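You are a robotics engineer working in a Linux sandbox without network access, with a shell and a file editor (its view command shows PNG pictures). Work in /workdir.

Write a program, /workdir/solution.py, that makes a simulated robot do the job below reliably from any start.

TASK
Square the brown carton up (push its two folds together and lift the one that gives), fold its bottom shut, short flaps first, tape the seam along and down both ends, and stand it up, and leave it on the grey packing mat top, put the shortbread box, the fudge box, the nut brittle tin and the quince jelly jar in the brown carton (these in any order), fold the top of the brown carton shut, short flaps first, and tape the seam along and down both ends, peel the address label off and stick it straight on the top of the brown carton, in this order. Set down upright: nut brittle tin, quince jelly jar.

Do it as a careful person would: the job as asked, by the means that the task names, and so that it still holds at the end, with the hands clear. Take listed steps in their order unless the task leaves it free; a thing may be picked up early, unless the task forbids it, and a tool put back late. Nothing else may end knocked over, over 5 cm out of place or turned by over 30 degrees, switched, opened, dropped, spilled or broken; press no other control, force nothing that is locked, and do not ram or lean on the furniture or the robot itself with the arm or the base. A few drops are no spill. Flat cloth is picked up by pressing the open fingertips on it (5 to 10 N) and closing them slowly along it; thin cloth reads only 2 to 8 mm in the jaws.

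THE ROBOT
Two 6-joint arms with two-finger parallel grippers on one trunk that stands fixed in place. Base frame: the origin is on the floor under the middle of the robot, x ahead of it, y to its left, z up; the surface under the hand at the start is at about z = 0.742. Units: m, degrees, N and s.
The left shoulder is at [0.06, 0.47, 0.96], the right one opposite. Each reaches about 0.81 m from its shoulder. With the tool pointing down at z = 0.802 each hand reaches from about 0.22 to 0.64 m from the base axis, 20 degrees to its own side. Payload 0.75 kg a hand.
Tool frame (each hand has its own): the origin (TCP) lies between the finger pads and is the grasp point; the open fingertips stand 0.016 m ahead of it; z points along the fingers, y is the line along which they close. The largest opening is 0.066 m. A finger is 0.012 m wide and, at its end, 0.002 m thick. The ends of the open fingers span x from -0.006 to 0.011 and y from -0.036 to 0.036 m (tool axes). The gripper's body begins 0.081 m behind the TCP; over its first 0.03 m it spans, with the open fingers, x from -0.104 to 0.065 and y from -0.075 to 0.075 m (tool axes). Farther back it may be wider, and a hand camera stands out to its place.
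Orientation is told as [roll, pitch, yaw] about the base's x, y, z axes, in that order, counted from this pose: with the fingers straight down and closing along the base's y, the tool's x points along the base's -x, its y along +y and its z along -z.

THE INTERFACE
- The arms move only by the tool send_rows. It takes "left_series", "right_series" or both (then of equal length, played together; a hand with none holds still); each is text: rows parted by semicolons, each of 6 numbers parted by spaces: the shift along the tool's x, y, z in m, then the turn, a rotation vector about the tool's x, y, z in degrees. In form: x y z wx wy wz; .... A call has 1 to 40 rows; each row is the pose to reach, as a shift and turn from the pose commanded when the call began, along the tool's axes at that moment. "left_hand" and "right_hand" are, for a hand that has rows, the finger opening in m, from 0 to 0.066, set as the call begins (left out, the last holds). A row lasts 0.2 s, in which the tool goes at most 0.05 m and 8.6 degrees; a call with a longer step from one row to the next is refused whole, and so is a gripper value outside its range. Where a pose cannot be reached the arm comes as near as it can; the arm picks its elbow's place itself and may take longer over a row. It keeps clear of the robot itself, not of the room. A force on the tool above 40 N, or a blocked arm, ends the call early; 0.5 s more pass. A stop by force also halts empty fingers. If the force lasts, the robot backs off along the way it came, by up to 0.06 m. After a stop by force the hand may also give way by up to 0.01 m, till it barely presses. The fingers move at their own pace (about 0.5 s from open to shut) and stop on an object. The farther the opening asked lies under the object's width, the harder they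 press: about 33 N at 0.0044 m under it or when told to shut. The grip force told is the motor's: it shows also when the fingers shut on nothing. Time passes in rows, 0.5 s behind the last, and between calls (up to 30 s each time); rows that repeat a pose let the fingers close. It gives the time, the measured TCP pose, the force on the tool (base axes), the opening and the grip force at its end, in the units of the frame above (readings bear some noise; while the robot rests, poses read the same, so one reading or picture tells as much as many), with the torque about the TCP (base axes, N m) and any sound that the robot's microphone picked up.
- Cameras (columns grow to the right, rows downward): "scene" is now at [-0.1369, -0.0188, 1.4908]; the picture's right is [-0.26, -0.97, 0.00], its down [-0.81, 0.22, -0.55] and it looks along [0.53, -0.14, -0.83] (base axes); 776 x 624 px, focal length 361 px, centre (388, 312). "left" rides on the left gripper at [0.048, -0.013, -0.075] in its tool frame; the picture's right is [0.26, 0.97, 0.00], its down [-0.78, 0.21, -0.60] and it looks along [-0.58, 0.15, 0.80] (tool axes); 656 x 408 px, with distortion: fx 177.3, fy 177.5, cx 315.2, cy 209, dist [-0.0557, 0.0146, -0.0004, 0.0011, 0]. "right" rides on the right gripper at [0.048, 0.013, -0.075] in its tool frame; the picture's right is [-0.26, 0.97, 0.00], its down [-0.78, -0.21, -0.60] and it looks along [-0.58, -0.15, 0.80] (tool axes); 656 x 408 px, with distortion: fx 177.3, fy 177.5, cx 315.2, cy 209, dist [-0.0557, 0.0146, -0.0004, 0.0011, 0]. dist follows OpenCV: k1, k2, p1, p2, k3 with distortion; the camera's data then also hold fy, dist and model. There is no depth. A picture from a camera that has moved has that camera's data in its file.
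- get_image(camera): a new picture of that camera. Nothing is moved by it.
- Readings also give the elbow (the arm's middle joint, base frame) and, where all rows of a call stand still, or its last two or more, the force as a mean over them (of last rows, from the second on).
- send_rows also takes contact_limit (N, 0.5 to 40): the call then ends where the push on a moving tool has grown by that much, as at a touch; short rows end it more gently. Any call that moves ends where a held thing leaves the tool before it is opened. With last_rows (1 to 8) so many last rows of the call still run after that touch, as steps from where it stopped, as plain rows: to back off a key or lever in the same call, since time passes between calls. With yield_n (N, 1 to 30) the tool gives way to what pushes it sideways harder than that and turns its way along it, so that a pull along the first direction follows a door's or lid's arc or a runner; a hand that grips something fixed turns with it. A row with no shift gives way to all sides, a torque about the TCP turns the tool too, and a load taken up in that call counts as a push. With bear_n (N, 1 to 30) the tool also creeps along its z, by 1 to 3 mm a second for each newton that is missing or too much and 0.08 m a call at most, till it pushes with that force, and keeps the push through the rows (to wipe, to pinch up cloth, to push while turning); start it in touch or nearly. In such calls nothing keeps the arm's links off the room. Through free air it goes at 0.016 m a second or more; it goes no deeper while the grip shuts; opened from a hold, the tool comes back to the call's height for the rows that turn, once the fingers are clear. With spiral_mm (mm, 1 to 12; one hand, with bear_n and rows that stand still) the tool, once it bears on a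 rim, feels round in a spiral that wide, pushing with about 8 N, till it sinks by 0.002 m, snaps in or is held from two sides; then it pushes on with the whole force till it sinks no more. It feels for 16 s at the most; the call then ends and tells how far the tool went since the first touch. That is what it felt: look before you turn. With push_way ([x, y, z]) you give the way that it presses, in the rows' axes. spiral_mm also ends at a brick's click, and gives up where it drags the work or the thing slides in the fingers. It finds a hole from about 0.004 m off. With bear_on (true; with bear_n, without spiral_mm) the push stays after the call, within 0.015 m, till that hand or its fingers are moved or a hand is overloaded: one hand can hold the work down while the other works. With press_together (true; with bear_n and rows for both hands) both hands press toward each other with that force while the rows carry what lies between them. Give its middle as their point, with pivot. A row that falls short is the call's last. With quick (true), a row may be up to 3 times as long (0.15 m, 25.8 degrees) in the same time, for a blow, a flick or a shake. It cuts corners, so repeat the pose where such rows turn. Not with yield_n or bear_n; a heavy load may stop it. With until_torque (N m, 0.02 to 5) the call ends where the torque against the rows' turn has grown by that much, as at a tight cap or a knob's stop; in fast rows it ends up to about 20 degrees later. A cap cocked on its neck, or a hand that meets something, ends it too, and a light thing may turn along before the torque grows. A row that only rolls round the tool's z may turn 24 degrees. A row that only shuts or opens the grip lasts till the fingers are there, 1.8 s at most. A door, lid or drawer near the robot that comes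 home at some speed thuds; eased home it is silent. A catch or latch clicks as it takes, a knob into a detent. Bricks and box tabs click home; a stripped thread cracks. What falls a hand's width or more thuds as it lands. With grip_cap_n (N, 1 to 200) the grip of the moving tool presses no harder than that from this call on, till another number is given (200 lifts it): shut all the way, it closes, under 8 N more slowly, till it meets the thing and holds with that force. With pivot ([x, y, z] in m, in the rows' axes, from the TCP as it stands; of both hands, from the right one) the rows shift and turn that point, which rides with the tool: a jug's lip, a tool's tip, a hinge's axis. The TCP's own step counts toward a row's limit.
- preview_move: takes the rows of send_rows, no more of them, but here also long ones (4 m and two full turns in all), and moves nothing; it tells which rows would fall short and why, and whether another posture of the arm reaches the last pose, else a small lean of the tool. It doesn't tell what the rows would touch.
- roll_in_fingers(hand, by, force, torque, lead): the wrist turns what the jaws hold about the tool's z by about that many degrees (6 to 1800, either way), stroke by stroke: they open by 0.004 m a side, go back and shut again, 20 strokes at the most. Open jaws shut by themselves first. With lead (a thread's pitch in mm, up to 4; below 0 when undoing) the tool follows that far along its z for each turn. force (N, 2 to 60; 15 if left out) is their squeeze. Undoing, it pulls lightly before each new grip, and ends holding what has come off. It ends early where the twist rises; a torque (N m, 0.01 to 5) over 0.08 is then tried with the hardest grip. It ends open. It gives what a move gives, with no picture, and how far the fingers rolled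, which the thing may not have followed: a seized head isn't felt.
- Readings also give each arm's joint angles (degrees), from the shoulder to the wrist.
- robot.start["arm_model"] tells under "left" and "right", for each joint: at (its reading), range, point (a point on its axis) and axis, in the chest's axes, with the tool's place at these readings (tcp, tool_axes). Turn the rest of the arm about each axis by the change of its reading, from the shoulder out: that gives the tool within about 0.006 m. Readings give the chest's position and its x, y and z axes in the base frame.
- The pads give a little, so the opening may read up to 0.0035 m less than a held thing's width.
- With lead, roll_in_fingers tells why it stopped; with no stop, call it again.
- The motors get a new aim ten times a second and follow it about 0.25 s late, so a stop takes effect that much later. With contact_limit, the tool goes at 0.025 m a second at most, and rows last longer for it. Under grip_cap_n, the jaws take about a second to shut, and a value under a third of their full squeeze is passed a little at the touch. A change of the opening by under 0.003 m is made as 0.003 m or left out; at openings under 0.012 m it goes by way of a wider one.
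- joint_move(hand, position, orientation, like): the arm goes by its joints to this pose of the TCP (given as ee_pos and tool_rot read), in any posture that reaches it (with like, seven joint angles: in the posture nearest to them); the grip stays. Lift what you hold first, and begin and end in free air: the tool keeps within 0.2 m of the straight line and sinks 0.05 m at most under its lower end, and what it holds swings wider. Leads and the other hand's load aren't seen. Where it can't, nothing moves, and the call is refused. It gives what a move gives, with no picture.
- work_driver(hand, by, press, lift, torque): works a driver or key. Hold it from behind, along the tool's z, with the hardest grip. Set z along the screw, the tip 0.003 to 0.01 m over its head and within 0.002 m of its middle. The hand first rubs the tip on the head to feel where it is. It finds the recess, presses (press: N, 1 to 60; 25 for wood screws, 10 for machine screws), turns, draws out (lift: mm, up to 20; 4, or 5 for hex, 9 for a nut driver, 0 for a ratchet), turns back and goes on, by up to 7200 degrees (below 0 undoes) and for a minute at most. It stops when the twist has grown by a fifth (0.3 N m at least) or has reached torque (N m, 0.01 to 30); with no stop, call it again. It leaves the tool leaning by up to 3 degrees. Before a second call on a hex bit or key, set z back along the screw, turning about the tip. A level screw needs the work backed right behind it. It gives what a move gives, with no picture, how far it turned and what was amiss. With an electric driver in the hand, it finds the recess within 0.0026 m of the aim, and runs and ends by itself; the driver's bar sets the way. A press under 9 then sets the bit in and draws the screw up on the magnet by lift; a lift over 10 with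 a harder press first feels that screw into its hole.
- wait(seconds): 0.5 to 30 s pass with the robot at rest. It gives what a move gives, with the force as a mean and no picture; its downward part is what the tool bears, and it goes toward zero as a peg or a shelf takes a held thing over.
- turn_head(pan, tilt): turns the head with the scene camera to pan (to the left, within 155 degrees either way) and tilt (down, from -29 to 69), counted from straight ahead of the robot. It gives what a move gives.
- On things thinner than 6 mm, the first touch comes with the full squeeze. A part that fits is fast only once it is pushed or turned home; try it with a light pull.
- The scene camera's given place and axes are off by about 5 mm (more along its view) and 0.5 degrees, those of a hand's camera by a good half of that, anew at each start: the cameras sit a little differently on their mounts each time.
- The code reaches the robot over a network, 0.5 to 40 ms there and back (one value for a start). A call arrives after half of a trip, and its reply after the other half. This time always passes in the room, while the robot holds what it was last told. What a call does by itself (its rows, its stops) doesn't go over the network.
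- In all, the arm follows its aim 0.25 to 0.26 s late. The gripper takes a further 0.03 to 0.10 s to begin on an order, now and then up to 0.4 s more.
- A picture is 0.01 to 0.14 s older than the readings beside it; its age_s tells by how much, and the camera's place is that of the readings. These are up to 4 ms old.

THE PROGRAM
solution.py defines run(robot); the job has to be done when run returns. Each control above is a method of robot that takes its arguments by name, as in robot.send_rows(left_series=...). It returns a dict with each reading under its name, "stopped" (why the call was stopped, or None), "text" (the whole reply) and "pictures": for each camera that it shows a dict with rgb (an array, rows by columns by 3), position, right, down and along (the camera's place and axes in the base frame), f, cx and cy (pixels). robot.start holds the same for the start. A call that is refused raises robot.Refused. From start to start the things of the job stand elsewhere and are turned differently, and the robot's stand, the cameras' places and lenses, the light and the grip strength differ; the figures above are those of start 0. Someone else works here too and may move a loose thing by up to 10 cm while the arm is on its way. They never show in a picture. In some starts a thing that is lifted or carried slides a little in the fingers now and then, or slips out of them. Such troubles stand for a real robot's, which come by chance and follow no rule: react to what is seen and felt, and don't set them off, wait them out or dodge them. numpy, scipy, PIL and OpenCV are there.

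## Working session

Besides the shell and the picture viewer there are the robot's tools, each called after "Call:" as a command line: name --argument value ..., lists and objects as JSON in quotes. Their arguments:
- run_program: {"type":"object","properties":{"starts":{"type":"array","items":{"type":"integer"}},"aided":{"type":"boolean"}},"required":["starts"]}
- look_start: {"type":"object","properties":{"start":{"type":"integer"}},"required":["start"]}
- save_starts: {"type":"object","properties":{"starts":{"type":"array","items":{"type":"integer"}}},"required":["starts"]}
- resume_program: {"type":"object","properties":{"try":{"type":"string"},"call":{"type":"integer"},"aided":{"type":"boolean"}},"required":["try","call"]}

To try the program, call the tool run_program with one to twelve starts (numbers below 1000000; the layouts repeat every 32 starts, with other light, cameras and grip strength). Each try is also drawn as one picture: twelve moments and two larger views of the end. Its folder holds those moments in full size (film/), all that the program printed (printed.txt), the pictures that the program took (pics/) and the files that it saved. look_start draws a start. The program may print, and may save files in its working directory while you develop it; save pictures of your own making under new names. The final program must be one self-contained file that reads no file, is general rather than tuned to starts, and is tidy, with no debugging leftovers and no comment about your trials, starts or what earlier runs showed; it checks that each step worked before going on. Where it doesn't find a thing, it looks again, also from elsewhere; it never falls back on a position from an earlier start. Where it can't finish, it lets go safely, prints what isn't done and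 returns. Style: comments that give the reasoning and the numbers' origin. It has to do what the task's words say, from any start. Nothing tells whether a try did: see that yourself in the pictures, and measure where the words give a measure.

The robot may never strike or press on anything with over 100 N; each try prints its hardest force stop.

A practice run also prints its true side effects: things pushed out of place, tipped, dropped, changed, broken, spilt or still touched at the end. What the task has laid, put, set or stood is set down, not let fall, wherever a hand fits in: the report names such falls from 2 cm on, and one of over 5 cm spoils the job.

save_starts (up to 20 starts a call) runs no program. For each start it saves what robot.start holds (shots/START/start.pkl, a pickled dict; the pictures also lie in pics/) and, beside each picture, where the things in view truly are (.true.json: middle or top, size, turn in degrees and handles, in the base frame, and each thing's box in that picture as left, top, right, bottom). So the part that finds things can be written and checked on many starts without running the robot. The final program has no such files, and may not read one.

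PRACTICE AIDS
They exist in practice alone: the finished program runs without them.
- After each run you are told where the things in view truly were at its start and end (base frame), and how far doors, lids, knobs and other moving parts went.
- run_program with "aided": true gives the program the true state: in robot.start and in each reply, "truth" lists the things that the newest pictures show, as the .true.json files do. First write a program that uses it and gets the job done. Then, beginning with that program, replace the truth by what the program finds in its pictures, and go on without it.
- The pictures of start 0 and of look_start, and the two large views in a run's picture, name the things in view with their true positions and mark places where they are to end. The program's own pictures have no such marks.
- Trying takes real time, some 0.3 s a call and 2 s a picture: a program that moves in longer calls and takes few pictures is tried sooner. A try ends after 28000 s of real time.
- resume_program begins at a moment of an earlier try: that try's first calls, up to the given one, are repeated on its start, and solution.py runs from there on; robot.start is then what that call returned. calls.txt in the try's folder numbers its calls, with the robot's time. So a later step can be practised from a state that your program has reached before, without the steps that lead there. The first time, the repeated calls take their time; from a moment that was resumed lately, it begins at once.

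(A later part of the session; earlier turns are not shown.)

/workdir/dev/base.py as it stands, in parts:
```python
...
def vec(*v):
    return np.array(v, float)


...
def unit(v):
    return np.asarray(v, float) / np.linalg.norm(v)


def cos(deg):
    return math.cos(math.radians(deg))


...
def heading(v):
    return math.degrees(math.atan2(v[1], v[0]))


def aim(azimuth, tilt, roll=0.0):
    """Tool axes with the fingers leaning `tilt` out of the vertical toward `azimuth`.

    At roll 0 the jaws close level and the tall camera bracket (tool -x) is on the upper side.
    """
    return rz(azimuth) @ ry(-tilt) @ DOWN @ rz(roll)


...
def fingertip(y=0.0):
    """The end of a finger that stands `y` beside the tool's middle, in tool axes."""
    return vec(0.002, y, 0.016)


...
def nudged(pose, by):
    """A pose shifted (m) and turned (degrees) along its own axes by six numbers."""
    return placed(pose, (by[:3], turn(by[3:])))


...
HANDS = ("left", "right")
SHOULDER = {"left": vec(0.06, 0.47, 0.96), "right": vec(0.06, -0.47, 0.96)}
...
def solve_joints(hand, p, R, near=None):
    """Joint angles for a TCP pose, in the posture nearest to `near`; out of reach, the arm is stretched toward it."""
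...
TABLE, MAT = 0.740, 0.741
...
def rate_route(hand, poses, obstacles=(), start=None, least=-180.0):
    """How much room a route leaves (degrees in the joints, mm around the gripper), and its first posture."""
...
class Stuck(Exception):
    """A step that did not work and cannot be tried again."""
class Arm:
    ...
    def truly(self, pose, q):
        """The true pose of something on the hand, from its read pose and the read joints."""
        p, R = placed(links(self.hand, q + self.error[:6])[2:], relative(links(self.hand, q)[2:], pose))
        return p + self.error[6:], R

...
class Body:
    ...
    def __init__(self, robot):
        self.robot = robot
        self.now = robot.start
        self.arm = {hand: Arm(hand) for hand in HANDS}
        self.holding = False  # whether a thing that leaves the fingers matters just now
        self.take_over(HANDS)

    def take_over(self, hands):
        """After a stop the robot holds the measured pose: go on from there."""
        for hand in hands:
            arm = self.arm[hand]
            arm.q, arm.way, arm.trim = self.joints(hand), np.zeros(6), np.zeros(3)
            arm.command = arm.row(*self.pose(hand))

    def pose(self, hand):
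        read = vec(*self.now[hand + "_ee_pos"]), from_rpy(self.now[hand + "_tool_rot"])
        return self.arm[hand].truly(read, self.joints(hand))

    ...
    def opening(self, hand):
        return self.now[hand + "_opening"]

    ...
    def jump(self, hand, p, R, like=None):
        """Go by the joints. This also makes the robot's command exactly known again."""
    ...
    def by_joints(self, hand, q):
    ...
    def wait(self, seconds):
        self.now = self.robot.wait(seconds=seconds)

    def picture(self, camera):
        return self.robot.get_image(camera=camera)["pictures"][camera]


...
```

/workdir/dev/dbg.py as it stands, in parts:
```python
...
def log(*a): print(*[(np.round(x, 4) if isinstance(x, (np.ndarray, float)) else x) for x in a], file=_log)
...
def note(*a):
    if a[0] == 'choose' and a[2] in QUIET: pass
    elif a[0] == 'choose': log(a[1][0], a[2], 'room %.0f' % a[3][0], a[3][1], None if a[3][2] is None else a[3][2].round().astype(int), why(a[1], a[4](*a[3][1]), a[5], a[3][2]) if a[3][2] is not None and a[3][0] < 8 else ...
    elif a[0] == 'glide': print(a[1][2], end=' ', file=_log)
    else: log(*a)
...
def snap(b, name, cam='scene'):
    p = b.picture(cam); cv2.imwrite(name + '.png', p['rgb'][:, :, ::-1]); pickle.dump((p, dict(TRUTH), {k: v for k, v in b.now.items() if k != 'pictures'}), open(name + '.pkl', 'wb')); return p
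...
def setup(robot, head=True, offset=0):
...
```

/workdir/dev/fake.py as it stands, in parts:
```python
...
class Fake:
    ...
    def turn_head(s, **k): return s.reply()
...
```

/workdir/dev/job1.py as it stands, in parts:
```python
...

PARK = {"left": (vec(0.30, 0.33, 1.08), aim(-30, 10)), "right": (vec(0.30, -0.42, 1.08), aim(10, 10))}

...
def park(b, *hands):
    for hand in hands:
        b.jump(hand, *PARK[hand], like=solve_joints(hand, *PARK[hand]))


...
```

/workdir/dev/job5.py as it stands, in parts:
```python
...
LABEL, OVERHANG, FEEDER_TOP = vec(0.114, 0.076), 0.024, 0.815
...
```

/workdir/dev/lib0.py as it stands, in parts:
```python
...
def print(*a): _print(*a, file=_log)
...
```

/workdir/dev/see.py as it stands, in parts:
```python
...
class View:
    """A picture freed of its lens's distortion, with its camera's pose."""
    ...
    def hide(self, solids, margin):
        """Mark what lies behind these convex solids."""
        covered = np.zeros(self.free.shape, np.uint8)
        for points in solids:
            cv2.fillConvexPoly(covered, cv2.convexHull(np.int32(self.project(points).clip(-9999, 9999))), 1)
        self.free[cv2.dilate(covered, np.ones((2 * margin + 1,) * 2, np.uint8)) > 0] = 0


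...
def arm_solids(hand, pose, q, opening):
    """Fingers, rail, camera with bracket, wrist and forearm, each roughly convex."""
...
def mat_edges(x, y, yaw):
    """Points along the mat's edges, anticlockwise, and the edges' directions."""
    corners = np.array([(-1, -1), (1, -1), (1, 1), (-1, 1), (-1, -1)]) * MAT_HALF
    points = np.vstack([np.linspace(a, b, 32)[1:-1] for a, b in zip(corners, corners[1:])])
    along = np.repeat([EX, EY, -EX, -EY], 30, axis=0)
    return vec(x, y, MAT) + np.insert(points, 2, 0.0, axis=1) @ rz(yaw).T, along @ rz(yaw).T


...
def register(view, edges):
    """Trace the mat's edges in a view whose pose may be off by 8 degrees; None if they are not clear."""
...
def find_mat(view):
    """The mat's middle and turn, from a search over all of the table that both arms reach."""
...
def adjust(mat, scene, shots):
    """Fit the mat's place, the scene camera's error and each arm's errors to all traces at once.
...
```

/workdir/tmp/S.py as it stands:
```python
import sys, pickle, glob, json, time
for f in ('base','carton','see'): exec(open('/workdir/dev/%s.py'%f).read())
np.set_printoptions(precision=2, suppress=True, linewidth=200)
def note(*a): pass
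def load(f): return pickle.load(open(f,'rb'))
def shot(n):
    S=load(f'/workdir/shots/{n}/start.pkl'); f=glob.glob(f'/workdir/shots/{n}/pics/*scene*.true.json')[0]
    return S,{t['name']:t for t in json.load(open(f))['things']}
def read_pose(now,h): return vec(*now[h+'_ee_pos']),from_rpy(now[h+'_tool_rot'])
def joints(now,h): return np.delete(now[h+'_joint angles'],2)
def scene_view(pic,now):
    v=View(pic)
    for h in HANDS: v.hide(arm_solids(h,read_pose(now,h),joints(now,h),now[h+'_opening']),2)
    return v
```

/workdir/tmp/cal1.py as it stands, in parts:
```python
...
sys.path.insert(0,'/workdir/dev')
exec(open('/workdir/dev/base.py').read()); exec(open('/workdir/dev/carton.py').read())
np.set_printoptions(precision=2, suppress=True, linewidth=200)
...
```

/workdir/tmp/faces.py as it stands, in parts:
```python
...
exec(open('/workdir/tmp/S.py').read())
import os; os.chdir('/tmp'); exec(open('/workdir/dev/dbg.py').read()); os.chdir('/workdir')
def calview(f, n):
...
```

View /workdir/tmp/m.png

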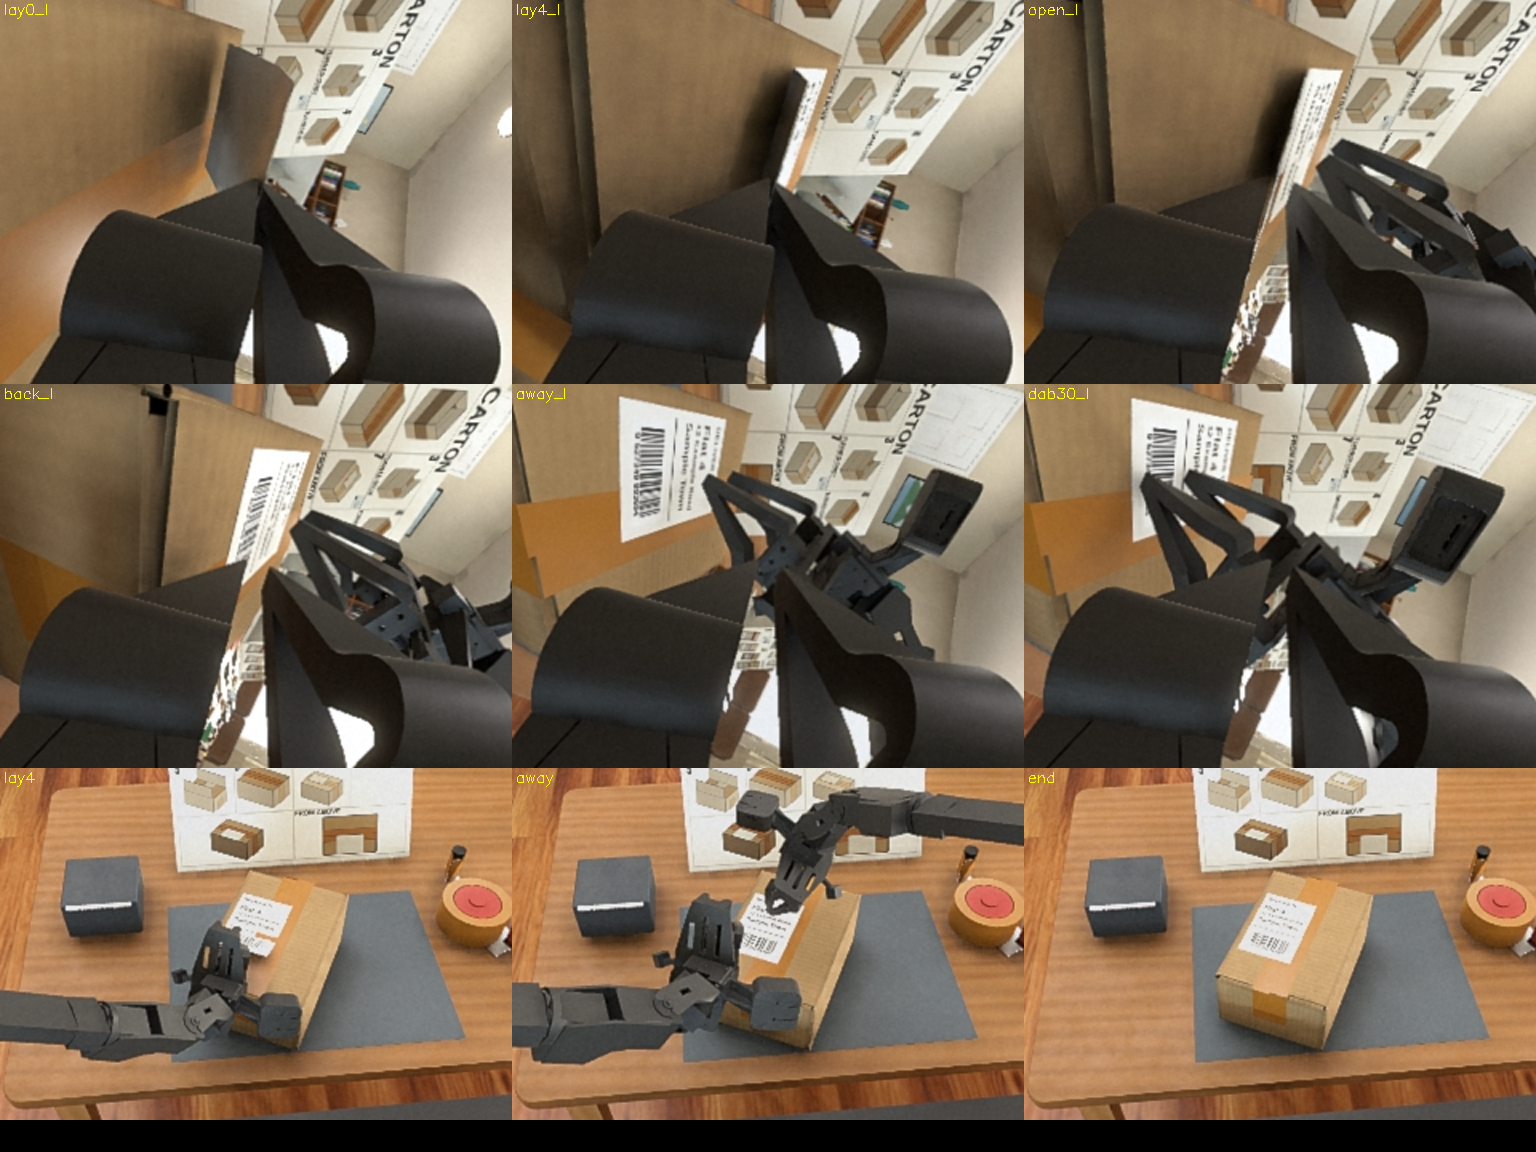

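```bash
cd /workdir
cat >> dev/see.py <<'E'


CAMERA_AT = {"left": vec(0.048, -0.013, -0.075), "right": vec(0.048, 0.013, -0.075)}
CAMERA_ALONG = {"left": vec(-0.58, 0.15, 0.80), "right": vec(-0.58, -0.15, 0.80)}


def in_view(hand, pose, point):
    """Whether a point is well inside the hand camera's picture, and beyond the fingers."""
    way = unit(pose[1].T @ (point - pose[0]) - CAMERA_AT[hand])
    return way @ CAMERA_ALONG[hand] > cos(38) and way[0] > -0.45


def look(b, camera="scene"):
    """A new view, its pose corrected and the robot marked in it."""
    view = View(b.picture(camera))
    view.pose = nudged(view.told if camera == "scene" else b.arm[camera].truly(view.told, b.joints(camera)), b.mount[camera])
    for hand in HANDS:
        solids = arm_solids(hand, b.pose(hand), b.joints(hand), b.opening(hand))
        view.hide(solids[:2] if hand == camera else solids, 3)
    return view


def sighting_poses(hand, mat, count):
    """Postures as unlike each other as can be, high over the table, from which the hand sees the mat."""
    def surroundings(points):
        return np.minimum(points[:, 2] - 0.88, mat[0] + 0.2 - points[:, 0])

    found = []
    for x, y, turned, tilt, roll in product((0.28, 0.46), (-0.15, 0.05, 0.25), (-60, -20, 20, 60), (10, 35, 65), range(-160, 200, 40)):
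        p = vec(x, mat[1] + y, 0.98)
        R = aim(heading(p - SHOULDER[hand]) + turned, tilt, roll)
        if in_view(hand, (p, R), vec(*mat[:2], MAT)):
            q = rate_route(hand, [(p, R)], [surroundings], least=10)[1]
            found += [] if q is None else [q]
    found, chosen = np.array(found), [0]
    while len(chosen) < count:
        chosen.append(cdist(np.exp(1j * np.radians(found)).view(float) * np.repeat((3, 3, 3, 1, 1.5, 1), 2),
                            np.exp(1j * np.radians(found[chosen])).view(float) * np.repeat((3, 3, 3, 1, 1.5, 1), 2)).min(axis=1).argmax())
    return list(found[chosen])


def calibrate(b):
    """Find the mat, then learn from its edges how far off the cameras and the joints' readings are."""
    for pan in (-5, -15, 5):
        b.robot.turn_head(pan=pan, tilt=50)
        scene = look(b)
        mat = find_mat(scene)
        if traced := register(scene, mat_edges(*mat)):
            break
    else:
        raise Stuck("the packing mat is not to be seen")
    shots = []
    for hand in HANDS:
        postures = sighting_poses(hand, mat, 12)
        while postures:
            q = postures.pop(np.argmin([np.abs(q - b.arm[hand].q).max() for q in postures]))
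            if b.by_joints(hand, q):
                b.wait(0.5)
                view = look(b, hand)
                trace = register(view, mat_edges(*mat))
                shots += [(hand, b.joints(hand), view, trace)] if trace else []
                note('shot', hand, q.round(), trace and len(trace[0]))
        park(b, hand)
    b.mat, b.mount["scene"], errors, kept = adjust(mat, (scene, traced), shots)
    note('calibration', (mat, scene, traced, shots), b.mat, b.mount['scene'], errors, kept)
    for hand in HANDS:
        if sum(shot[0] == hand for shot in kept) < 4:
            raise Stuck("the %s hand's camera does not make out the mat" % hand)
        b.arm[hand].error, b.mount[hand] = errors[hand][:9], errors[hand][9:]
    b.take_over(HANDS)
    park(b, *HANDS)
E
cat > tmp/s2.py <<'E'
exec(open('/workdir/tmp/S.py').read())
# where are the fingers in the hand camera?  direction x-component of the fingertip ray
for h in HANDS: print(unit(fingertip()-CAMERA_AT[h]), CAMERA_ALONG[h])
for mat in ((0.46,-0.16,0),(0.41,-0.26,0),(0.51,-0.06,0)):
  for h in HANDS:
    t=time.time(); Q=sighting_poses(h,vec(*mat),12); print(mat,h,time.time()-t); print(np.array(Q).round().astype(int).T)
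E
python3 tmp/s2.py
```

```text
[-0.45  0.13  0.89] [-0.58  0.15  0.8 ]
[-0.45 -0.13  0.89] [-0.58 -0.15  0.8 ]
(0.46, -0.16, 0) left 0.022250890731811523
[[  65   73   32   86   34   77   25   67   34   40   77   47]
 [  34   -2   31   46   16   26   32   -1   16   39   26   -2]
 [  63  133   67   55  109   91   81  113  109   47   91  133]
 [  17 -110 -145  113  102   91   70  -25  -78    9  -89  110]
 [  52   32  -73  -73   27  -25   71   38  -27   90   25   32]
 [   9 -111   21   75   43    1  -67   83  -17 -143  -59  -89]]
(0.46, -0.16, 0) right 0.027851343154907227
[[  43   79   84    7   -3   47   84   54   39   23   18   61]
 [ -17   45   12    9   14   17   12   28   35  -33   12  -19]
 [ 124   43  113  101  111   90  113   72   54  143   90  132]
 [ -10  -33  108 -142   72  -21  -72  145    9   27    9  -38]
 [  69   81  -72  -65   72   43   72  -71   87   44   74   68]
 [ -90  112   22  -30  119  117    2  -19 -143   71  -66   60]]
(0.41, -0.26, 0) left 0.01792430877685547
[[  66   75   34   56   77   42   34   71   46   79   56   64]
 [  45   12   47   12   26   27   47   15   35   45   12   29]
 [  57  114   53  114   75   89   53   92   61   57  114   65]
 [  60 -105 -113  105  -35  -92   67  -21   17  120  105    4]
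 [  28   28  -73   28   70  -25   73   42   53  -28   28   77]
 [  12 -119  -34   79  -78 -120  106   77 -111  -32  -81   58]]
(0.41, -0.26, 0) right 0.02623462677001953
[[  23   68   82   -7  -34   82    4   -3   46   55   -3   37]
 [ -26   28    1    4  -14    1    7  -44   17   -4  -44   21]
 [ 131   66  129  107  146  129   97  148   90  111  148   77]
 [ -10   -9  111 -142   59  -69    9 -153  143  -10   27   -9]
 [  71   82  -76  -64   86   76   72  -50  -67   69   50   78]
 [ -89   64   28    8   65    8  133    9  -14  148  149  -95]]
(0.51, -0.06, 0) left 0.024950265884399414
[[  62   33   22   75   67   13   24   70   71   47   75   33]
 [  32  -16   19   12   47   22    6  -16   15   -1   12   20]
 [  58  148   87  114   53   98  123  148   92  108  114   78]
 [   9  106 -144 -105  113   72  -71 -106  -21   10   75    4]
 [  85   36  -68   28  -73   71  -30   36   42   70  -28   72]
 [ -24   72   15  -39   34   85 -105   88  117  -68   21 -142]]
(0.51, -0.06, 0) right 0.023142099380493164
[[  55   59   59   20   70   85   30   20   77   70   40   37]
 [  -4   48   48   17  -20   25  -20   17   23  -20  -19   21]
 [ 111   37   37   90  151   93  151   90   81  151  132   77]
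 [ -10  147  -33 -143   76  109  104   37  -36 -104   27   -9]
 [  69  -83   83  -67  -37  -71   37   67   69   37   38   78]
 [ -52   11 -129  -26   26  -27  -86  114  123  -34   73  -95]]
```

```bash
cd /workdir && python3 - <<'E'
s=open('dev/base.py').read()
s=s.replace('''        self.take_over(HANDS)

    def take_over''','''        self.mount = {camera: np.zeros(6) for camera in ("scene", *HANDS)}  # each camera's error of place and aim
        self.mat = None  # the mat's x, y and turn
        self.take_over(HANDS)

    def take_over''',1)
open('dev/base.py','w').write(s)
s=open('dev/dbg.py').read()
s=s.replace('''    elif a[0] == 'glide':''','''    elif a[0] == 'calibration':
        mat, scene, traced, shots = a[1]; pack = lambda v: (v.told, v.focal, v.middle)
        pickle.dump((mat, pack(scene), traced, [(h, q, pack(v), t) for h, q, v, t in shots]), open('traces.pkl', 'wb')); pickle.dump(a[2:5], open('cal.pkl', 'wb'))
        log('mat', a[2], 'scene', a[3], 'kept', len(a[5]), *['\\n%s %s' % (h, a[4][h].round(3)) for h in HANDS])
    elif a[0] == 'glide':''')
open('dev/dbg.py','w').write(s)
s=open('dev/job1.py').read()
s=s.replace('PARK = {"left": (vec(0.30, 0.33, 1.08), aim(-30, 10)), "right": (vec(0.30, -0.42, 1.08), aim(10, 10))}','PARK = {"left": (vec(0.28, 0.40, 1.08), aim(-15, 10)), "right": (vec(0.28, -0.48, 1.08), aim(0, 10))}')
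open('dev/job1.py','w').write(s)
E
cat > dev/e29.py <<'E'


def run(robot):
    b = setup(robot); t0 = time.time()
    try:
        park(b, *HANDS); calibrate(b); snap(b, 'scene'); log('time', b.now['time_s'], time.time() - t0, time.process_time())
        for hand, p in (('left', vec(b.mat[0] - 0.05, b.mat[1] + 0.32, 0.95)), ('right', vec(b.mat[0] - 0.08, b.mat[1] - 0.3, 0.95))):
            b.jump(hand, p, aim(heading(p - SHOULDER[hand]), 15), like=solve_joints(hand, *PARK[hand])); b.wait(0.5); snap(b, 'hover_' + hand, hand)
        snap(b, 'scene2')
    except Stuck as e: log('STUCK', e)
E
./mk see job1 job2 job3 job4 job5 e29; python3 -c "import ast;ast.parse(open('solution.py').read())"
```

```text
(no output)
```

Call:
run_program --starts '[1,7,8,10,12,14,16,23,29,31,34,37]' --aided true

```text
start 1: the program ran to its end; ended at 100 s after 91 calls; force stops 0; side effects: none; picture: runs/067_start1/film.png
truly, at the start (base frame, m): grey packing mat top top [0.51, -0.21, 0.741], turned -90.0 degrees; shortbread box middle [0.509, 0.157, 0.76], turned -5.0 degrees; brown carton inside top [0.471, -0.161, 0.82], turned -96.0 degrees; fudge box middle [0.42, 0.076, 0.758], turned -5.0 degrees; nut brittle tin middle [0.52, 0.049, 0.771], turned -85.0 degrees; quince jelly jar middle [0.325, -0.032, 0.769], turned 73.0 degrees; address label middle [0.64, 0.149, 0.815], turned -93.0 degrees; brown carton back wall middle [0.5, -0.315, 0.752], turned to 178.0 degrees (shut 90.0, open 0.0); brown carton back bottom flap middle [0.411, -0.306, 0.752], turned to 0.0 degrees (shut 90.0, open 0.0); brown carton back top flap middle [0.588, -0.324, 0.752], turned to 0.0 degrees (shut 90.0, open 0.0); brown carton front bottom flap middle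 [0.427, -0.157, 0.743], turned to 0.0 degrees (shut 90.0, open 0.0); brown carton left wall middle [0.518, -0.131, 0.75], turned to 2.0 degrees (shut 90.0, open 0.0); brown carton left bottom flap middle [0.434, -0.122, 0.75], turned to 0.0 degrees (shut 90.0, open 0.0); brown carton left top flap middle [0.603, -0.14, 0.75], turned to 0.0 degrees (shut 90.0, open 0.0); red tape gun middle [0.567, -0.555, 0.769], turned 15.0 degrees
truly, at the end (base frame, m): brown carton middle [0.515, -0.166, 0.743], turned -96.0 degrees; grey packing mat top top [0.51, -0.21, 0.741], turned -90.0 degrees; shortbread box middle [0.509, 0.157, 0.76], turned -5.0 degrees; brown carton inside top [0.471, -0.161, 0.82], turned -96.0 degrees; fudge box middle [0.42, 0.076, 0.758], turned -5.0 degrees; nut brittle tin middle [0.52, 0.049, 0.771], turned -85.0 degrees; quince jelly jar middle [0.325, -0.032, 0.769], turned 73.0 degrees; address label middle [0.64, 0.149, 0.815], turned -93.0 degrees; red tape gun middle [0.567, -0.555, 0.769], turned 15.0 degrees; brown carton right bottom flap middle [0.411, -0.341, 0.746], turned to -0.0 degrees (shut 90.0, open 0.0); brown carton right wall middle [0.496, -0.35, 0.746], turned to 2.0 degrees (shut 90.0, open 0.0); label feeder middle [0.665, 0.147, 0.777], turned -93.0 degrees; brown carton back bottom flap middle [0.411, -0.306, 0.752], turned to 0.0 degrees (shut 90.0, open 0.0); brown carton back wall middle [0.5, -0.315, 0.752], turned to 178.0 degrees (shut 90.0, open 0.0); brown carton left bottom flap middle [0.434, -0.122, 0.75], turned to 0.0 degrees (shut 90.0, open 0.0); brown carton back top flap middle [0.588, -0.324, 0.752], turned to 0.0 degrees (shut 90.0, open 0.0)
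truly, parts that move: brown carton back wall turns from 90 (shut) to 0 (open) degrees: 178 at the start, 178 to 178 on the way, 178 at the end; brown carton back bottom flap turns from 90 (shut) to 0 (open) degrees: 0 at the start, 0 to 0 on the way, 0 at the end; brown carton back top flap turns from 90 (shut) to 0 (open) degrees: 0 at the start, 0 to 0 on the way, 0 at the end; brown carton front bottom flap turns from 90 (shut) to 0 (open) degrees: 0 at the start, 0 to 0 on the way, 0 at the end; brown carton left wall turns from 90 (shut) to 0 (open) degrees: 2 at the start, 2 to 2 on the way, 2 at the end; brown carton left bottom flap turns from 90 (shut) to 0 (open) degrees: 0 at the start, 0 to 0 on the way, 0 at the end; brown carton left top flap turns from 90 (shut) to 0 (open) degrees: 0 at the start, 0 to 0 on the way, 0 at the end; brown carton right bottom flap turns from 90 (shut) to 0 (open) degrees: -0 at the start, -0 to -0 on the way, -0 at the end

start 7: the program ran to its end; ended at 104 s after 91 calls; force stops 0; side effects: none; picture: runs/067_start7/film.png
truly, at the start (base frame, m): brown carton middle [0.421, -0.17, 0.743], turned -78.0 degrees; grey packing mat top top [0.46, -0.16, 0.741], turned -90.0 degrees; shortbread box middle [0.354, 0.208, 0.76], turned 159.0 degrees; brown carton inside top [0.378, -0.179, 0.82], turned -78.0 degrees; fudge box middle [0.318, 0.104, 0.758], turned 132.0 degrees; nut brittle tin middle [0.464, 0.105, 0.771], turned -107.0 degrees; quince jelly jar middle [0.472, 0.207, 0.769], turned -131.0 degrees; address label middle [0.59, 0.17, 0.815], turned -76.0 degrees; brown carton front bottom flap middle [0.334, -0.188, 0.743], turned to 0.0 degrees (shut 90.0, open 0.0);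 brown carton left bottom flap middle [0.331, -0.153, 0.75], turned to 0.0 degrees (shut 90.0, open 0.0); brown carton left wall middle [0.414, -0.136, 0.75], turned to 2.0 degrees (shut 90.0, open 0.0); brown carton back bottom flap middle [0.364, -0.335, 0.752], turned to 0.0 degrees (shut 90.0, open 0.0); brown carton back wall middle [0.451, -0.317, 0.752], turned to 178.0 degrees (shut 90.0, open 0.0); brown carton left top flap middle [0.497, -0.119, 0.75], turned to 0.0 degrees (shut 90.0, open 0.0); brown carton front top flap middle [0.508, -0.153, 0.743], turned to 0.0 degrees (shut 90.0, open 0.0); brown carton back top flap middle [0.538, -0.299, 0.752], turned to 0.0 degrees (shut 90.0, open 0.0)
truly, at the end (base frame, m): brown carton middle [0.421, -0.17, 0.743], turned -78.0 degrees; grey packing mat top top [0.46, -0.16, 0.741], turned -90.0 degrees; shortbread box middle [0.354, 0.208, 0.76], turned 159.0 degrees; brown carton inside top [0.378, -0.179, 0.82], turned -78.0 degrees; fudge box middle [0.318, 0.104, 0.758], turned 132.0 degrees; nut brittle tin middle [0.464, 0.105, 0.771], turned -107.0 degrees; quince jelly jar middle [0.472, 0.207, 0.769], turned -131.0 degrees; address label middle [0.59, 0.17, 0.815], turned -76.0 degrees; red tape gun middle [0.457, -0.501, 0.769], turned 6.0 degrees; brown carton back bottom flap middle [0.364, -0.335, 0.752], turned to 0.0 degrees (shut 90.0, open 0.0); brown carton back wall middle [0.451, -0.317, 0.752], turned to 178.0 degrees (shut 90.0, open 0.0); label feeder middle [0.615, 0.176, 0.777], turned -76.0 degrees; brown carton back top flap middle [0.538, -0.299, 0.752], turned to 0.0 degrees (shut 90.0, open 0.0); blue dot key middle [0.38, -0.755, 0.749], turned 0.0 degrees; pink dot key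 middle [0.425, -0.755, 0.749], turned 0.0 degrees; yellow dot key middle [0.322, -0.755, 0.749], turned 0.0 degrees
truly, parts that move: brown carton front bottom flap turns from 90 (shut) to 0 (open) degrees: 0 at the start, 0 to 0 on the way, 0 at the end; brown carton left bottom flap turns from 90 (shut) to 0 (open) degrees: 0 at the start, 0 to 0 on the way, 0 at the end; brown carton left wall turns from 90 (shut) to 0 (open) degrees: 2 at the start, 2 to 2 on the way, 2 at the end; brown carton back bottom flap turns from 90 (shut) to 0 (open) degrees: 0 at the start, 0 to 0 on the way, 0 at the end; brown carton back wall turns from 90 (shut) to 0 (open) degrees: 178 at the start, 178 to 178 on the way, 178 at the end; brown carton left top flap turns from 90 (shut) to 0 (open) degrees: 0 at the start, 0 to 0 on the way, 0 at the end; brown carton front top flap turns from 90 (shut) to 0 (open) degrees: 0 at the start, 0 to 0 on the way, 0 at the end; brown carton back top flap turns from 90 (shut) to 0 (open) degrees: 0 at the start, 0 to 0 on the way, 0 at the end

start 8: the program ran to its end; ended at 105 s after 91 calls; force stops 0; side effects: none; picture: runs/067_start8/film.png
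truly, at the start (base frame, m): grey packing mat top top [0.46, -0.21, 0.741], turned -90.0 degrees; shortbread box middle [0.349, 0.14, 0.76], turned -36.0 degrees; brown carton inside top [0.387, -0.183, 0.82], turned -79.0 degrees; fudge box middle [0.334, 0.03, 0.759], turned 79.0 degrees; nut brittle tin middle [0.65, -0.124, 0.771], turned 168.0 degrees; quince jelly jar middle [0.476, 0.143, 0.769], turned -102.0 degrees; address label middle [0.581, 0.102, 0.815], turned -115.0 degrees; brown carton left bottom flap middle [0.341, -0.156, 0.75], turned to 0.0 degrees (shut 90.0, open 0.0); brown carton front bottom flap middle [0.344, -0.191, 0.743], turned to 0.0 degrees (shut 90.0, open 0.0); brown carton left wall middle [0.425, -0.14, 0.75], turned to 2.0 degrees (shut 90.0, open 0.0); brown carton back bottom flap middle [0.373, -0.338, 0.752], turned to 0.0 degrees (shut 90.0, open 0.0); brown carton back wall middle [0.46, -0.321, 0.752], turned to 178.0 degrees (shut 90.0, open 0.0); brown carton left top flap middle [0.508, -0.123, 0.75], turned to 0.0 degrees (shut 90.0, open 0.0); brown carton front top flap middle [0.518, -0.157, 0.743], turned to 0.0 degrees (shut 90.0, open 0.0); brown carton back top flap middle [0.547, -0.304, 0.752], turned to 0.0 degrees (shut 90.0, open 0.0); label feeder middle [0.605, 0.091, 0.777], turned -115.0 degrees
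truly, at the end (base frame, m): brown carton middle [0.431, -0.174, 0.743], turned -79.0 degrees; grey packing mat top top [0.46, -0.21, 0.741], turned -90.0 degrees; shortbread box middle [0.349, 0.14, 0.76], turned -36.0 degrees; brown carton inside top [0.387, -0.183, 0.82], turned -79.0 degrees; fudge box middle [0.334, 0.03, 0.759], turned 79.0 degrees; nut brittle tin middle [0.65, -0.124, 0.771], turned 168.0 degrees; quince jelly jar middle [0.476, 0.143, 0.769], turned -102.0 degrees; address label middle [0.581, 0.102, 0.815], turned -115.0 degrees; red tape gun middle [0.507, -0.555, 0.769], turned -1.0 degrees; brown carton right bottom flap middle [0.383, -0.372, 0.746], turned to -0.0 degrees (shut 90.0, open 0.0); brown carton back bottom flap middle [0.373, -0.338, 0.752], turned to 0.0 degrees (shut 90.0, open 0.0); label feeder middle [0.605, 0.091, 0.777], turned -115.0 degrees; brown carton back wall middle [0.46, -0.321, 0.752], turned to 178.0 degrees (shut 90.0, open 0.0); brown carton left wall middle [0.425, -0.14, 0.75], turned to 2.0 degrees (shut 90.0, open 0.0); brown carton left top flap middle [0.508, -0.123, 0.75], turned to 0.0 degrees (shut 90.0, open 0.0); blue dot key middle [0.38, -0.805, 0.749], turned 0.0 degrees
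truly, parts that move: brown carton left bottom flap turns from 90 (shut) to 0 (open) degrees: 0 at the start, 0 to 0 on the way, 0 at the end; brown carton front bottom flap turns from 90 (shut) to 0 (open) degrees: 0 at the start, 0 to 0 on the way, 0 at the end; brown carton left wall turns from 90 (shut) to 0 (open) degrees: 2 at the start, 2 to 2 on the way, 2 at the end; brown carton back bottom flap turns from 90 (shut) to 0 (open) degrees: 0 at the start, 0 to 0 on the way, 0 at the end; brown carton back wall turns from 90 (shut) to 0 (open) degrees: 178 at the start, 178 to 178 on the way, 178 at the end; brown carton left top flap turns from 90 (shut) to 0 (open) degrees: 0 at the start, 0 to 0 on the way, 0 at the end; brown carton front top flap turns from 90 (shut) to 0 (open) degrees: 0 at the start, 0 to 0 on the way, 0 at the end; brown carton back top flap turns from 90 (shut) to 0 (open) degrees: 0 at the start, 0 to 0 on the way, 0 at the end

start 10: the program ran to its end; ended at 99 s after 91 calls; force stops 0; side effects: none; picture: runs/067_start10/film.png
truly, at the start (base frame, m): grey packing mat top top [0.41, -0.26, 0.741], turned -90.0 degrees; shortbread box middle [0.312, 0.126, 0.76], turned 4.0 degrees; brown carton inside top [0.399, -0.2, 0.82], turned -122.0 degrees; fudge box middle [0.33, 0.014, 0.758], turned -28.0 degrees; nut brittle tin middle [0.428, 0.003, 0.771], turned 180.0 degrees; quince jelly jar middle [0.428, 0.105, 0.769], turned -176.0 degrees; address label middle [0.551, 0.042, 0.815], turned -95.0 degrees; brown carton left wall middle [0.455, -0.194, 0.75], turned to 2.0 degrees (shut 90.0, open 0.0); brown carton back wall middle [0.356, -0.351, 0.752], turned to 178.0 degrees (shut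 90.0, open 0.0); brown carton front bottom flap middle [0.361, -0.177, 0.743], turned to 0.0 degrees (shut 90.0, open 0.0); brown carton left bottom flap middle [0.383, -0.149, 0.75], turned to 0.0 degrees (shut 90.0, open 0.0); brown carton front top flap middle [0.511, -0.272, 0.743], turned to 0.0 degrees (shut 90.0, open 0.0); brown carton left top flap middle [0.527, -0.24, 0.75], turned to 0.0 degrees (shut 90.0, open 0.0); brown carton back bottom flap middle [0.281, -0.303, 0.752], turned to 0.0 degrees (shut 90.0, open 0.0); brown carton back top flap middle [0.431, -0.398, 0.752], turned to 0.0 degrees (shut 90.0, open 0.0); label feeder middle [0.577, 0.04, 0.777], turned -95.0 degrees
truly, at the end (base frame, m): grey packing mat top top [0.41, -0.26, 0.741], turned -90.0 degrees; shortbread box middle [0.312, 0.126, 0.76], turned 4.0 degrees; brown carton inside top [0.399, -0.2, 0.82], turned -122.0 degrees; fudge box middle [0.33, 0.014, 0.758], turned -28.0 degrees; nut brittle tin middle [0.428, 0.003, 0.771], turned 180.0 degrees; quince jelly jar middle [0.428, 0.105, 0.769], turned -176.0 degrees; address label middle [0.551, 0.042, 0.815], turned -95.0 degrees; red tape gun middle [0.465, -0.598, 0.769], turned 2.0 degrees; brown carton right top flap middle [0.409, -0.426, 0.746], turned to -0.0 degrees (shut 90.0, open 0.0); brown carton right wall middle [0.337, -0.381, 0.746], turned to 2.0 degrees (shut 90.0, open 0.0); brown carton back top flap middle [0.431, -0.398, 0.752], turned to 0.0 degrees (shut 90.0, open 0.0); label feeder middle [0.577, 0.04, 0.777], turned -95.0 degrees; brown carton back wall middle [0.356, -0.351, 0.752], turned to 178.0 degrees (shut 90.0, open 0.0); brown carton left bottom flap middle [0.383, -0.149, 0.75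], turned to 0.0 degrees (shut 90.0, open 0.0); brown carton front bottom flap middle [0.361, -0.177, 0.743], turned to 0.0 degrees (shut 90.0, open 0.0); blue dot key middle [0.33, -0.855, 0.749], turned 0.0 degrees
truly, parts that move: brown carton left wall turns from 90 (shut) to 0 (open) degrees: 2 at the start, 2 to 2 on the way, 2 at the end; brown carton back wall turns from 90 (shut) to 0 (open) degrees: 178 at the start, 178 to 178 on the way, 178 at the end; brown carton front bottom flap turns from 90 (shut) to 0 (open) degrees: 0 at the start, 0 to 0 on the way, 0 at the end; brown carton left bottom flap turns from 90 (shut) to 0 (open) degrees: 0 at the start, 0 to 0 on the way, 0 at the end; brown carton front top flap turns from 90 (shut) to 0 (open) degrees: 0 at the start, 0 to 0 on the way, 0 at the end; brown carton left top flap turns from 90 (shut) to 0 (open) degrees: 0 at the start, 0 to 0 on the way, 0 at the end; brown carton back bottom flap turns from 90 (shut) to 0 (open) degrees: 0 at the start, 0 to 0 on the way, 0 at the end; brown carton back top flap turns from 90 (shut) to 0 (open) degrees: 0 at the start, 0 to 0 on the way, 0 at the end

start 12: the program ran to its end; ended at 106 s after 91 calls; force stops 0; side effects: none; picture: runs/067_start12/film.png
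truly, at the start (base frame, m): brown carton middle [0.497, -0.113, 0.743], turned -91.0 degrees; grey packing mat top top [0.46, -0.16, 0.741], turned -90.0 degrees; shortbread box middle [0.377, 0.189, 0.76], turned -3.0 degrees; brown carton inside top [0.452, -0.112, 0.82], turned -91.0 degrees; fudge box middle [0.352, 0.114, 0.758], turned 3.0 degrees; nut brittle tin middle [0.452, 0.104, 0.771], turned -30.0 degrees; quince jelly jar middle [0.54, 0.185, 0.769], turned -13.0 degrees; address label middle [0.643, 0.137, 0.815], turned -90.0 degrees; brown carton back bottom flap middle [0.406, -0.262, 0.752], turned to 0.0 degrees (shut 90.0, open 0.0); brown carton front bottom flap middle [0.408, -0.112, 0.743], turned to 0.0 degrees (shut 90.0, open 0.0); brown carton left bottom flap middle [0.412, -0.077, 0.75], turned to 0.0 degrees (shut 90.0, open 0.0); brown carton back wall middle [0.495, -0.262, 0.752], turned to 178.0 degrees (shut 90.0, open 0.0); brown carton left wall middle [0.497, -0.077, 0.75], turned to 2.0 degrees (shut 90.0, open 0.0); brown carton back top flap middle [0.584, -0.263, 0.752], turned to 0.0 degrees (shut 90.0, open 0.0); brown carton left top flap middle [0.582, -0.078, 0.75], turned to 0.0 degrees (shut 90.0, open 0.0); brown carton front top flap middle [0.585, -0.113, 0.743], turned to 0.0 degrees (shut 90.0, open 0.0)
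truly, at the end (base frame, m): brown carton middle [0.497, -0.113, 0.743], turned -91.0 degrees; grey packing mat top top [0.46, -0.16, 0.741], turned -90.0 degrees; shortbread box middle [0.377, 0.189, 0.76], turned -3.0 degrees; brown carton inside top [0.452, -0.112, 0.82], turned -91.0 degrees; fudge box middle [0.352, 0.114, 0.758], turned 3.0 degrees; nut brittle tin middle [0.452, 0.104, 0.771], turned -30.0 degrees; quince jelly jar middle [0.54, 0.185, 0.769], turned -13.0 degrees; address label middle [0.643, 0.137, 0.815], turned -90.0 degrees; red tape gun middle [0.507, -0.498, 0.769], turned 13.0 degrees; brown carton right bottom flap middle [0.41, -0.297, 0.746], turned to -0.0 degrees (shut 90.0, open 0.0); brown carton back bottom flap middle [0.406, -0.262, 0.752], turned to 0.0 degrees (shut 90.0, open 0.0); brown carton back wall middle [0.495, -0.262, 0.752], turned to 178.0 degrees (shut 90.0, open 0.0); brown carton left bottom flap middle [0.412, -0.077, 0.75], turned to 0.0 degrees (shut 90.0, open 0.0); label feeder middle [0.669, 0.138, 0.777], turned -90.0 degrees; brown carton left wall middle [0.497, -0.077, 0.75], turned to 2.0 degrees (shut 90.0, open 0.0); blue dot key middle [0.38, -0.755, 0.749], turned 0.0 degrees
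truly, parts that move: brown carton back bottom flap turns from 90 (shut) to 0 (open) degrees: 0 at the start, 0 to 0 on the way, 0 at the end; brown carton front bottom flap turns from 90 (shut) to 0 (open) degrees: 0 at the start, 0 to 0 on the way, 0 at the end; brown carton left bottom flap turns from 90 (shut) to 0 (open) degrees: 0 at the start, 0 to 0 on the way, 0 at the end; brown carton back wall turns from 90 (shut) to 0 (open) degrees: 178 at the start, 178 to 178 on the way, 178 at the end; brown carton left wall turns from 90 (shut) to 0 (open) degrees: 2 at the start, 2 to 2 on the way, 2 at the end; brown carton back top flap turns from 90 (shut) to 0 (open) degrees: 0 at the start, 0 to 0 on the way, 0 at the end; brown carton left top flap turns from 90 (shut) to 0 (open) degrees: 0 at the start, 0 to 0 on the way, 0 at the end; brown carton front top flap turns from 90 (shut) to 0 (open) degrees: 0 at the start, 0 to 0 on the way, 0 at the end

start 14: the program ran to its end; ended at 98 s after 91 calls; force stops 0; side effects: none; picture: runs/067_start14/film.png
truly, at the start (base frame, m): brown carton middle [0.41, 0.015, 0.743], turned -90.0 degrees; grey packing mat top top [0.41, -0.06, 0.741], turned -90.0 degrees; shortbread box middle [0.325, 0.3, 0.76], turned -2.0 degrees; brown carton inside top [0.365, 0.015, 0.82], turned -90.0 degrees; fudge box middle [0.285, 0.201, 0.758], turned 89.0 degrees; nut brittle tin middle [0.405, 0.205, 0.771], turned -90.0 degrees; quince jelly jar middle [0.435, 0.3, 0.769], turned -90.0 degrees; address label middle [0.53, 0.25, 0.815], turned -90.0 degrees; brown carton front bottom flap middle [0.321, 0.015, 0.743], turned to 0.0 degrees (shut 90.0, open 0.0); brown carton back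 bottom flap middle [0.321, -0.135, 0.752], turned to 0.0 degrees (shut 90.0, open 0.0); brown carton left bottom flap middle [0.325, 0.05, 0.75], turned to 0.0 degrees (shut 90.0, open 0.0); brown carton back wall middle [0.41, -0.135, 0.752], turned to 178.0 degrees (shut 90.0, open 0.0); brown carton left wall middle [0.41, 0.05, 0.75], turned to 2.0 degrees (shut 90.0, open 0.0); brown carton front top flap middle [0.499, 0.015, 0.743], turned to 0.0 degrees (shut 90.0, open 0.0); brown carton left top flap middle [0.495, 0.05, 0.75], turned to 0.0 degrees (shut 90.0, open 0.0); brown carton back top flap middle [0.499, -0.135, 0.752], turned to 0.0 degrees (shut 90.0, open 0.0)
truly, at the end (base frame, m): brown carton middle [0.41, 0.015, 0.743], turned -90.0 degrees; grey packing mat top top [0.41, -0.06, 0.741], turned -90.0 degrees; shortbread box middle [0.325, 0.3, 0.76], turned -2.0 degrees; brown carton inside top [0.365, 0.015, 0.82], turned -90.0 degrees; fudge box middle [0.285, 0.201, 0.758], turned 89.0 degrees; nut brittle tin middle [0.405, 0.205, 0.771], turned -90.0 degrees; quince jelly jar middle [0.435, 0.3, 0.769], turned -90.0 degrees; address label middle [0.53, 0.25, 0.815], turned -90.0 degrees; red tape gun middle [0.429, -0.363, 0.769], turned 5.0 degrees; label feeder middle [0.556, 0.25, 0.777], turned -90.0 degrees; brown carton right bottom flap middle [0.325, -0.17, 0.746], turned to -0.0 degrees (shut 90.0, open 0.0); brown carton right wall middle [0.41, -0.17, 0.746], turned to 2.0 degrees (shut 90.0, open 0.0); brown carton left bottom flap middle [0.325, 0.05, 0.75], turned to 0.0 degrees (shut 90.0, open 0.0); brown carton left wall middle [0.41, 0.05, 0.75], turned to 2.0 degrees (shut 90.0, open 0.0); brown carton back bottom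 flap middle [0.321, -0.135, 0.752], turned to 0.0 degrees (shut 90.0, open 0.0); brown carton back wall middle [0.41, -0.135, 0.752], turned to 178.0 degrees (shut 90.0, open 0.0)
truly, parts that move: brown carton front bottom flap turns from 90 (shut) to 0 (open) degrees: 0 at the start, 0 to 0 on the way, 0 at the end; brown carton back bottom flap turns from 90 (shut) to 0 (open) degrees: 0 at the start, 0 to 0 on the way, 0 at the end; brown carton left bottom flap turns from 90 (shut) to 0 (open) degrees: 0 at the start, 0 to 0 on the way, 0 at the end; brown carton back wall turns from 90 (shut) to 0 (open) degrees: 178 at the start, 178 to 178 on the way, 178 at the end; brown carton left wall turns from 90 (shut) to 0 (open) degrees: 2 at the start, 2 to 2 on the way, 2 at the end; brown carton front top flap turns from 90 (shut) to 0 (open) degrees: 0 at the start, 0 to 0 on the way, 0 at the end; brown carton left top flap turns from 90 (shut) to 0 (open) degrees: 0 at the start, 0 to 0 on the way, 0 at the end; brown carton back top flap turns from 90 (shut) to 0 (open) degrees: 0 at the start, 0 to 0 on the way, 0 at the end

start 16: the program ran to its end; ended at 104 s after 91 calls; force stops 0; side effects: none; picture: runs/067_start16/film.png
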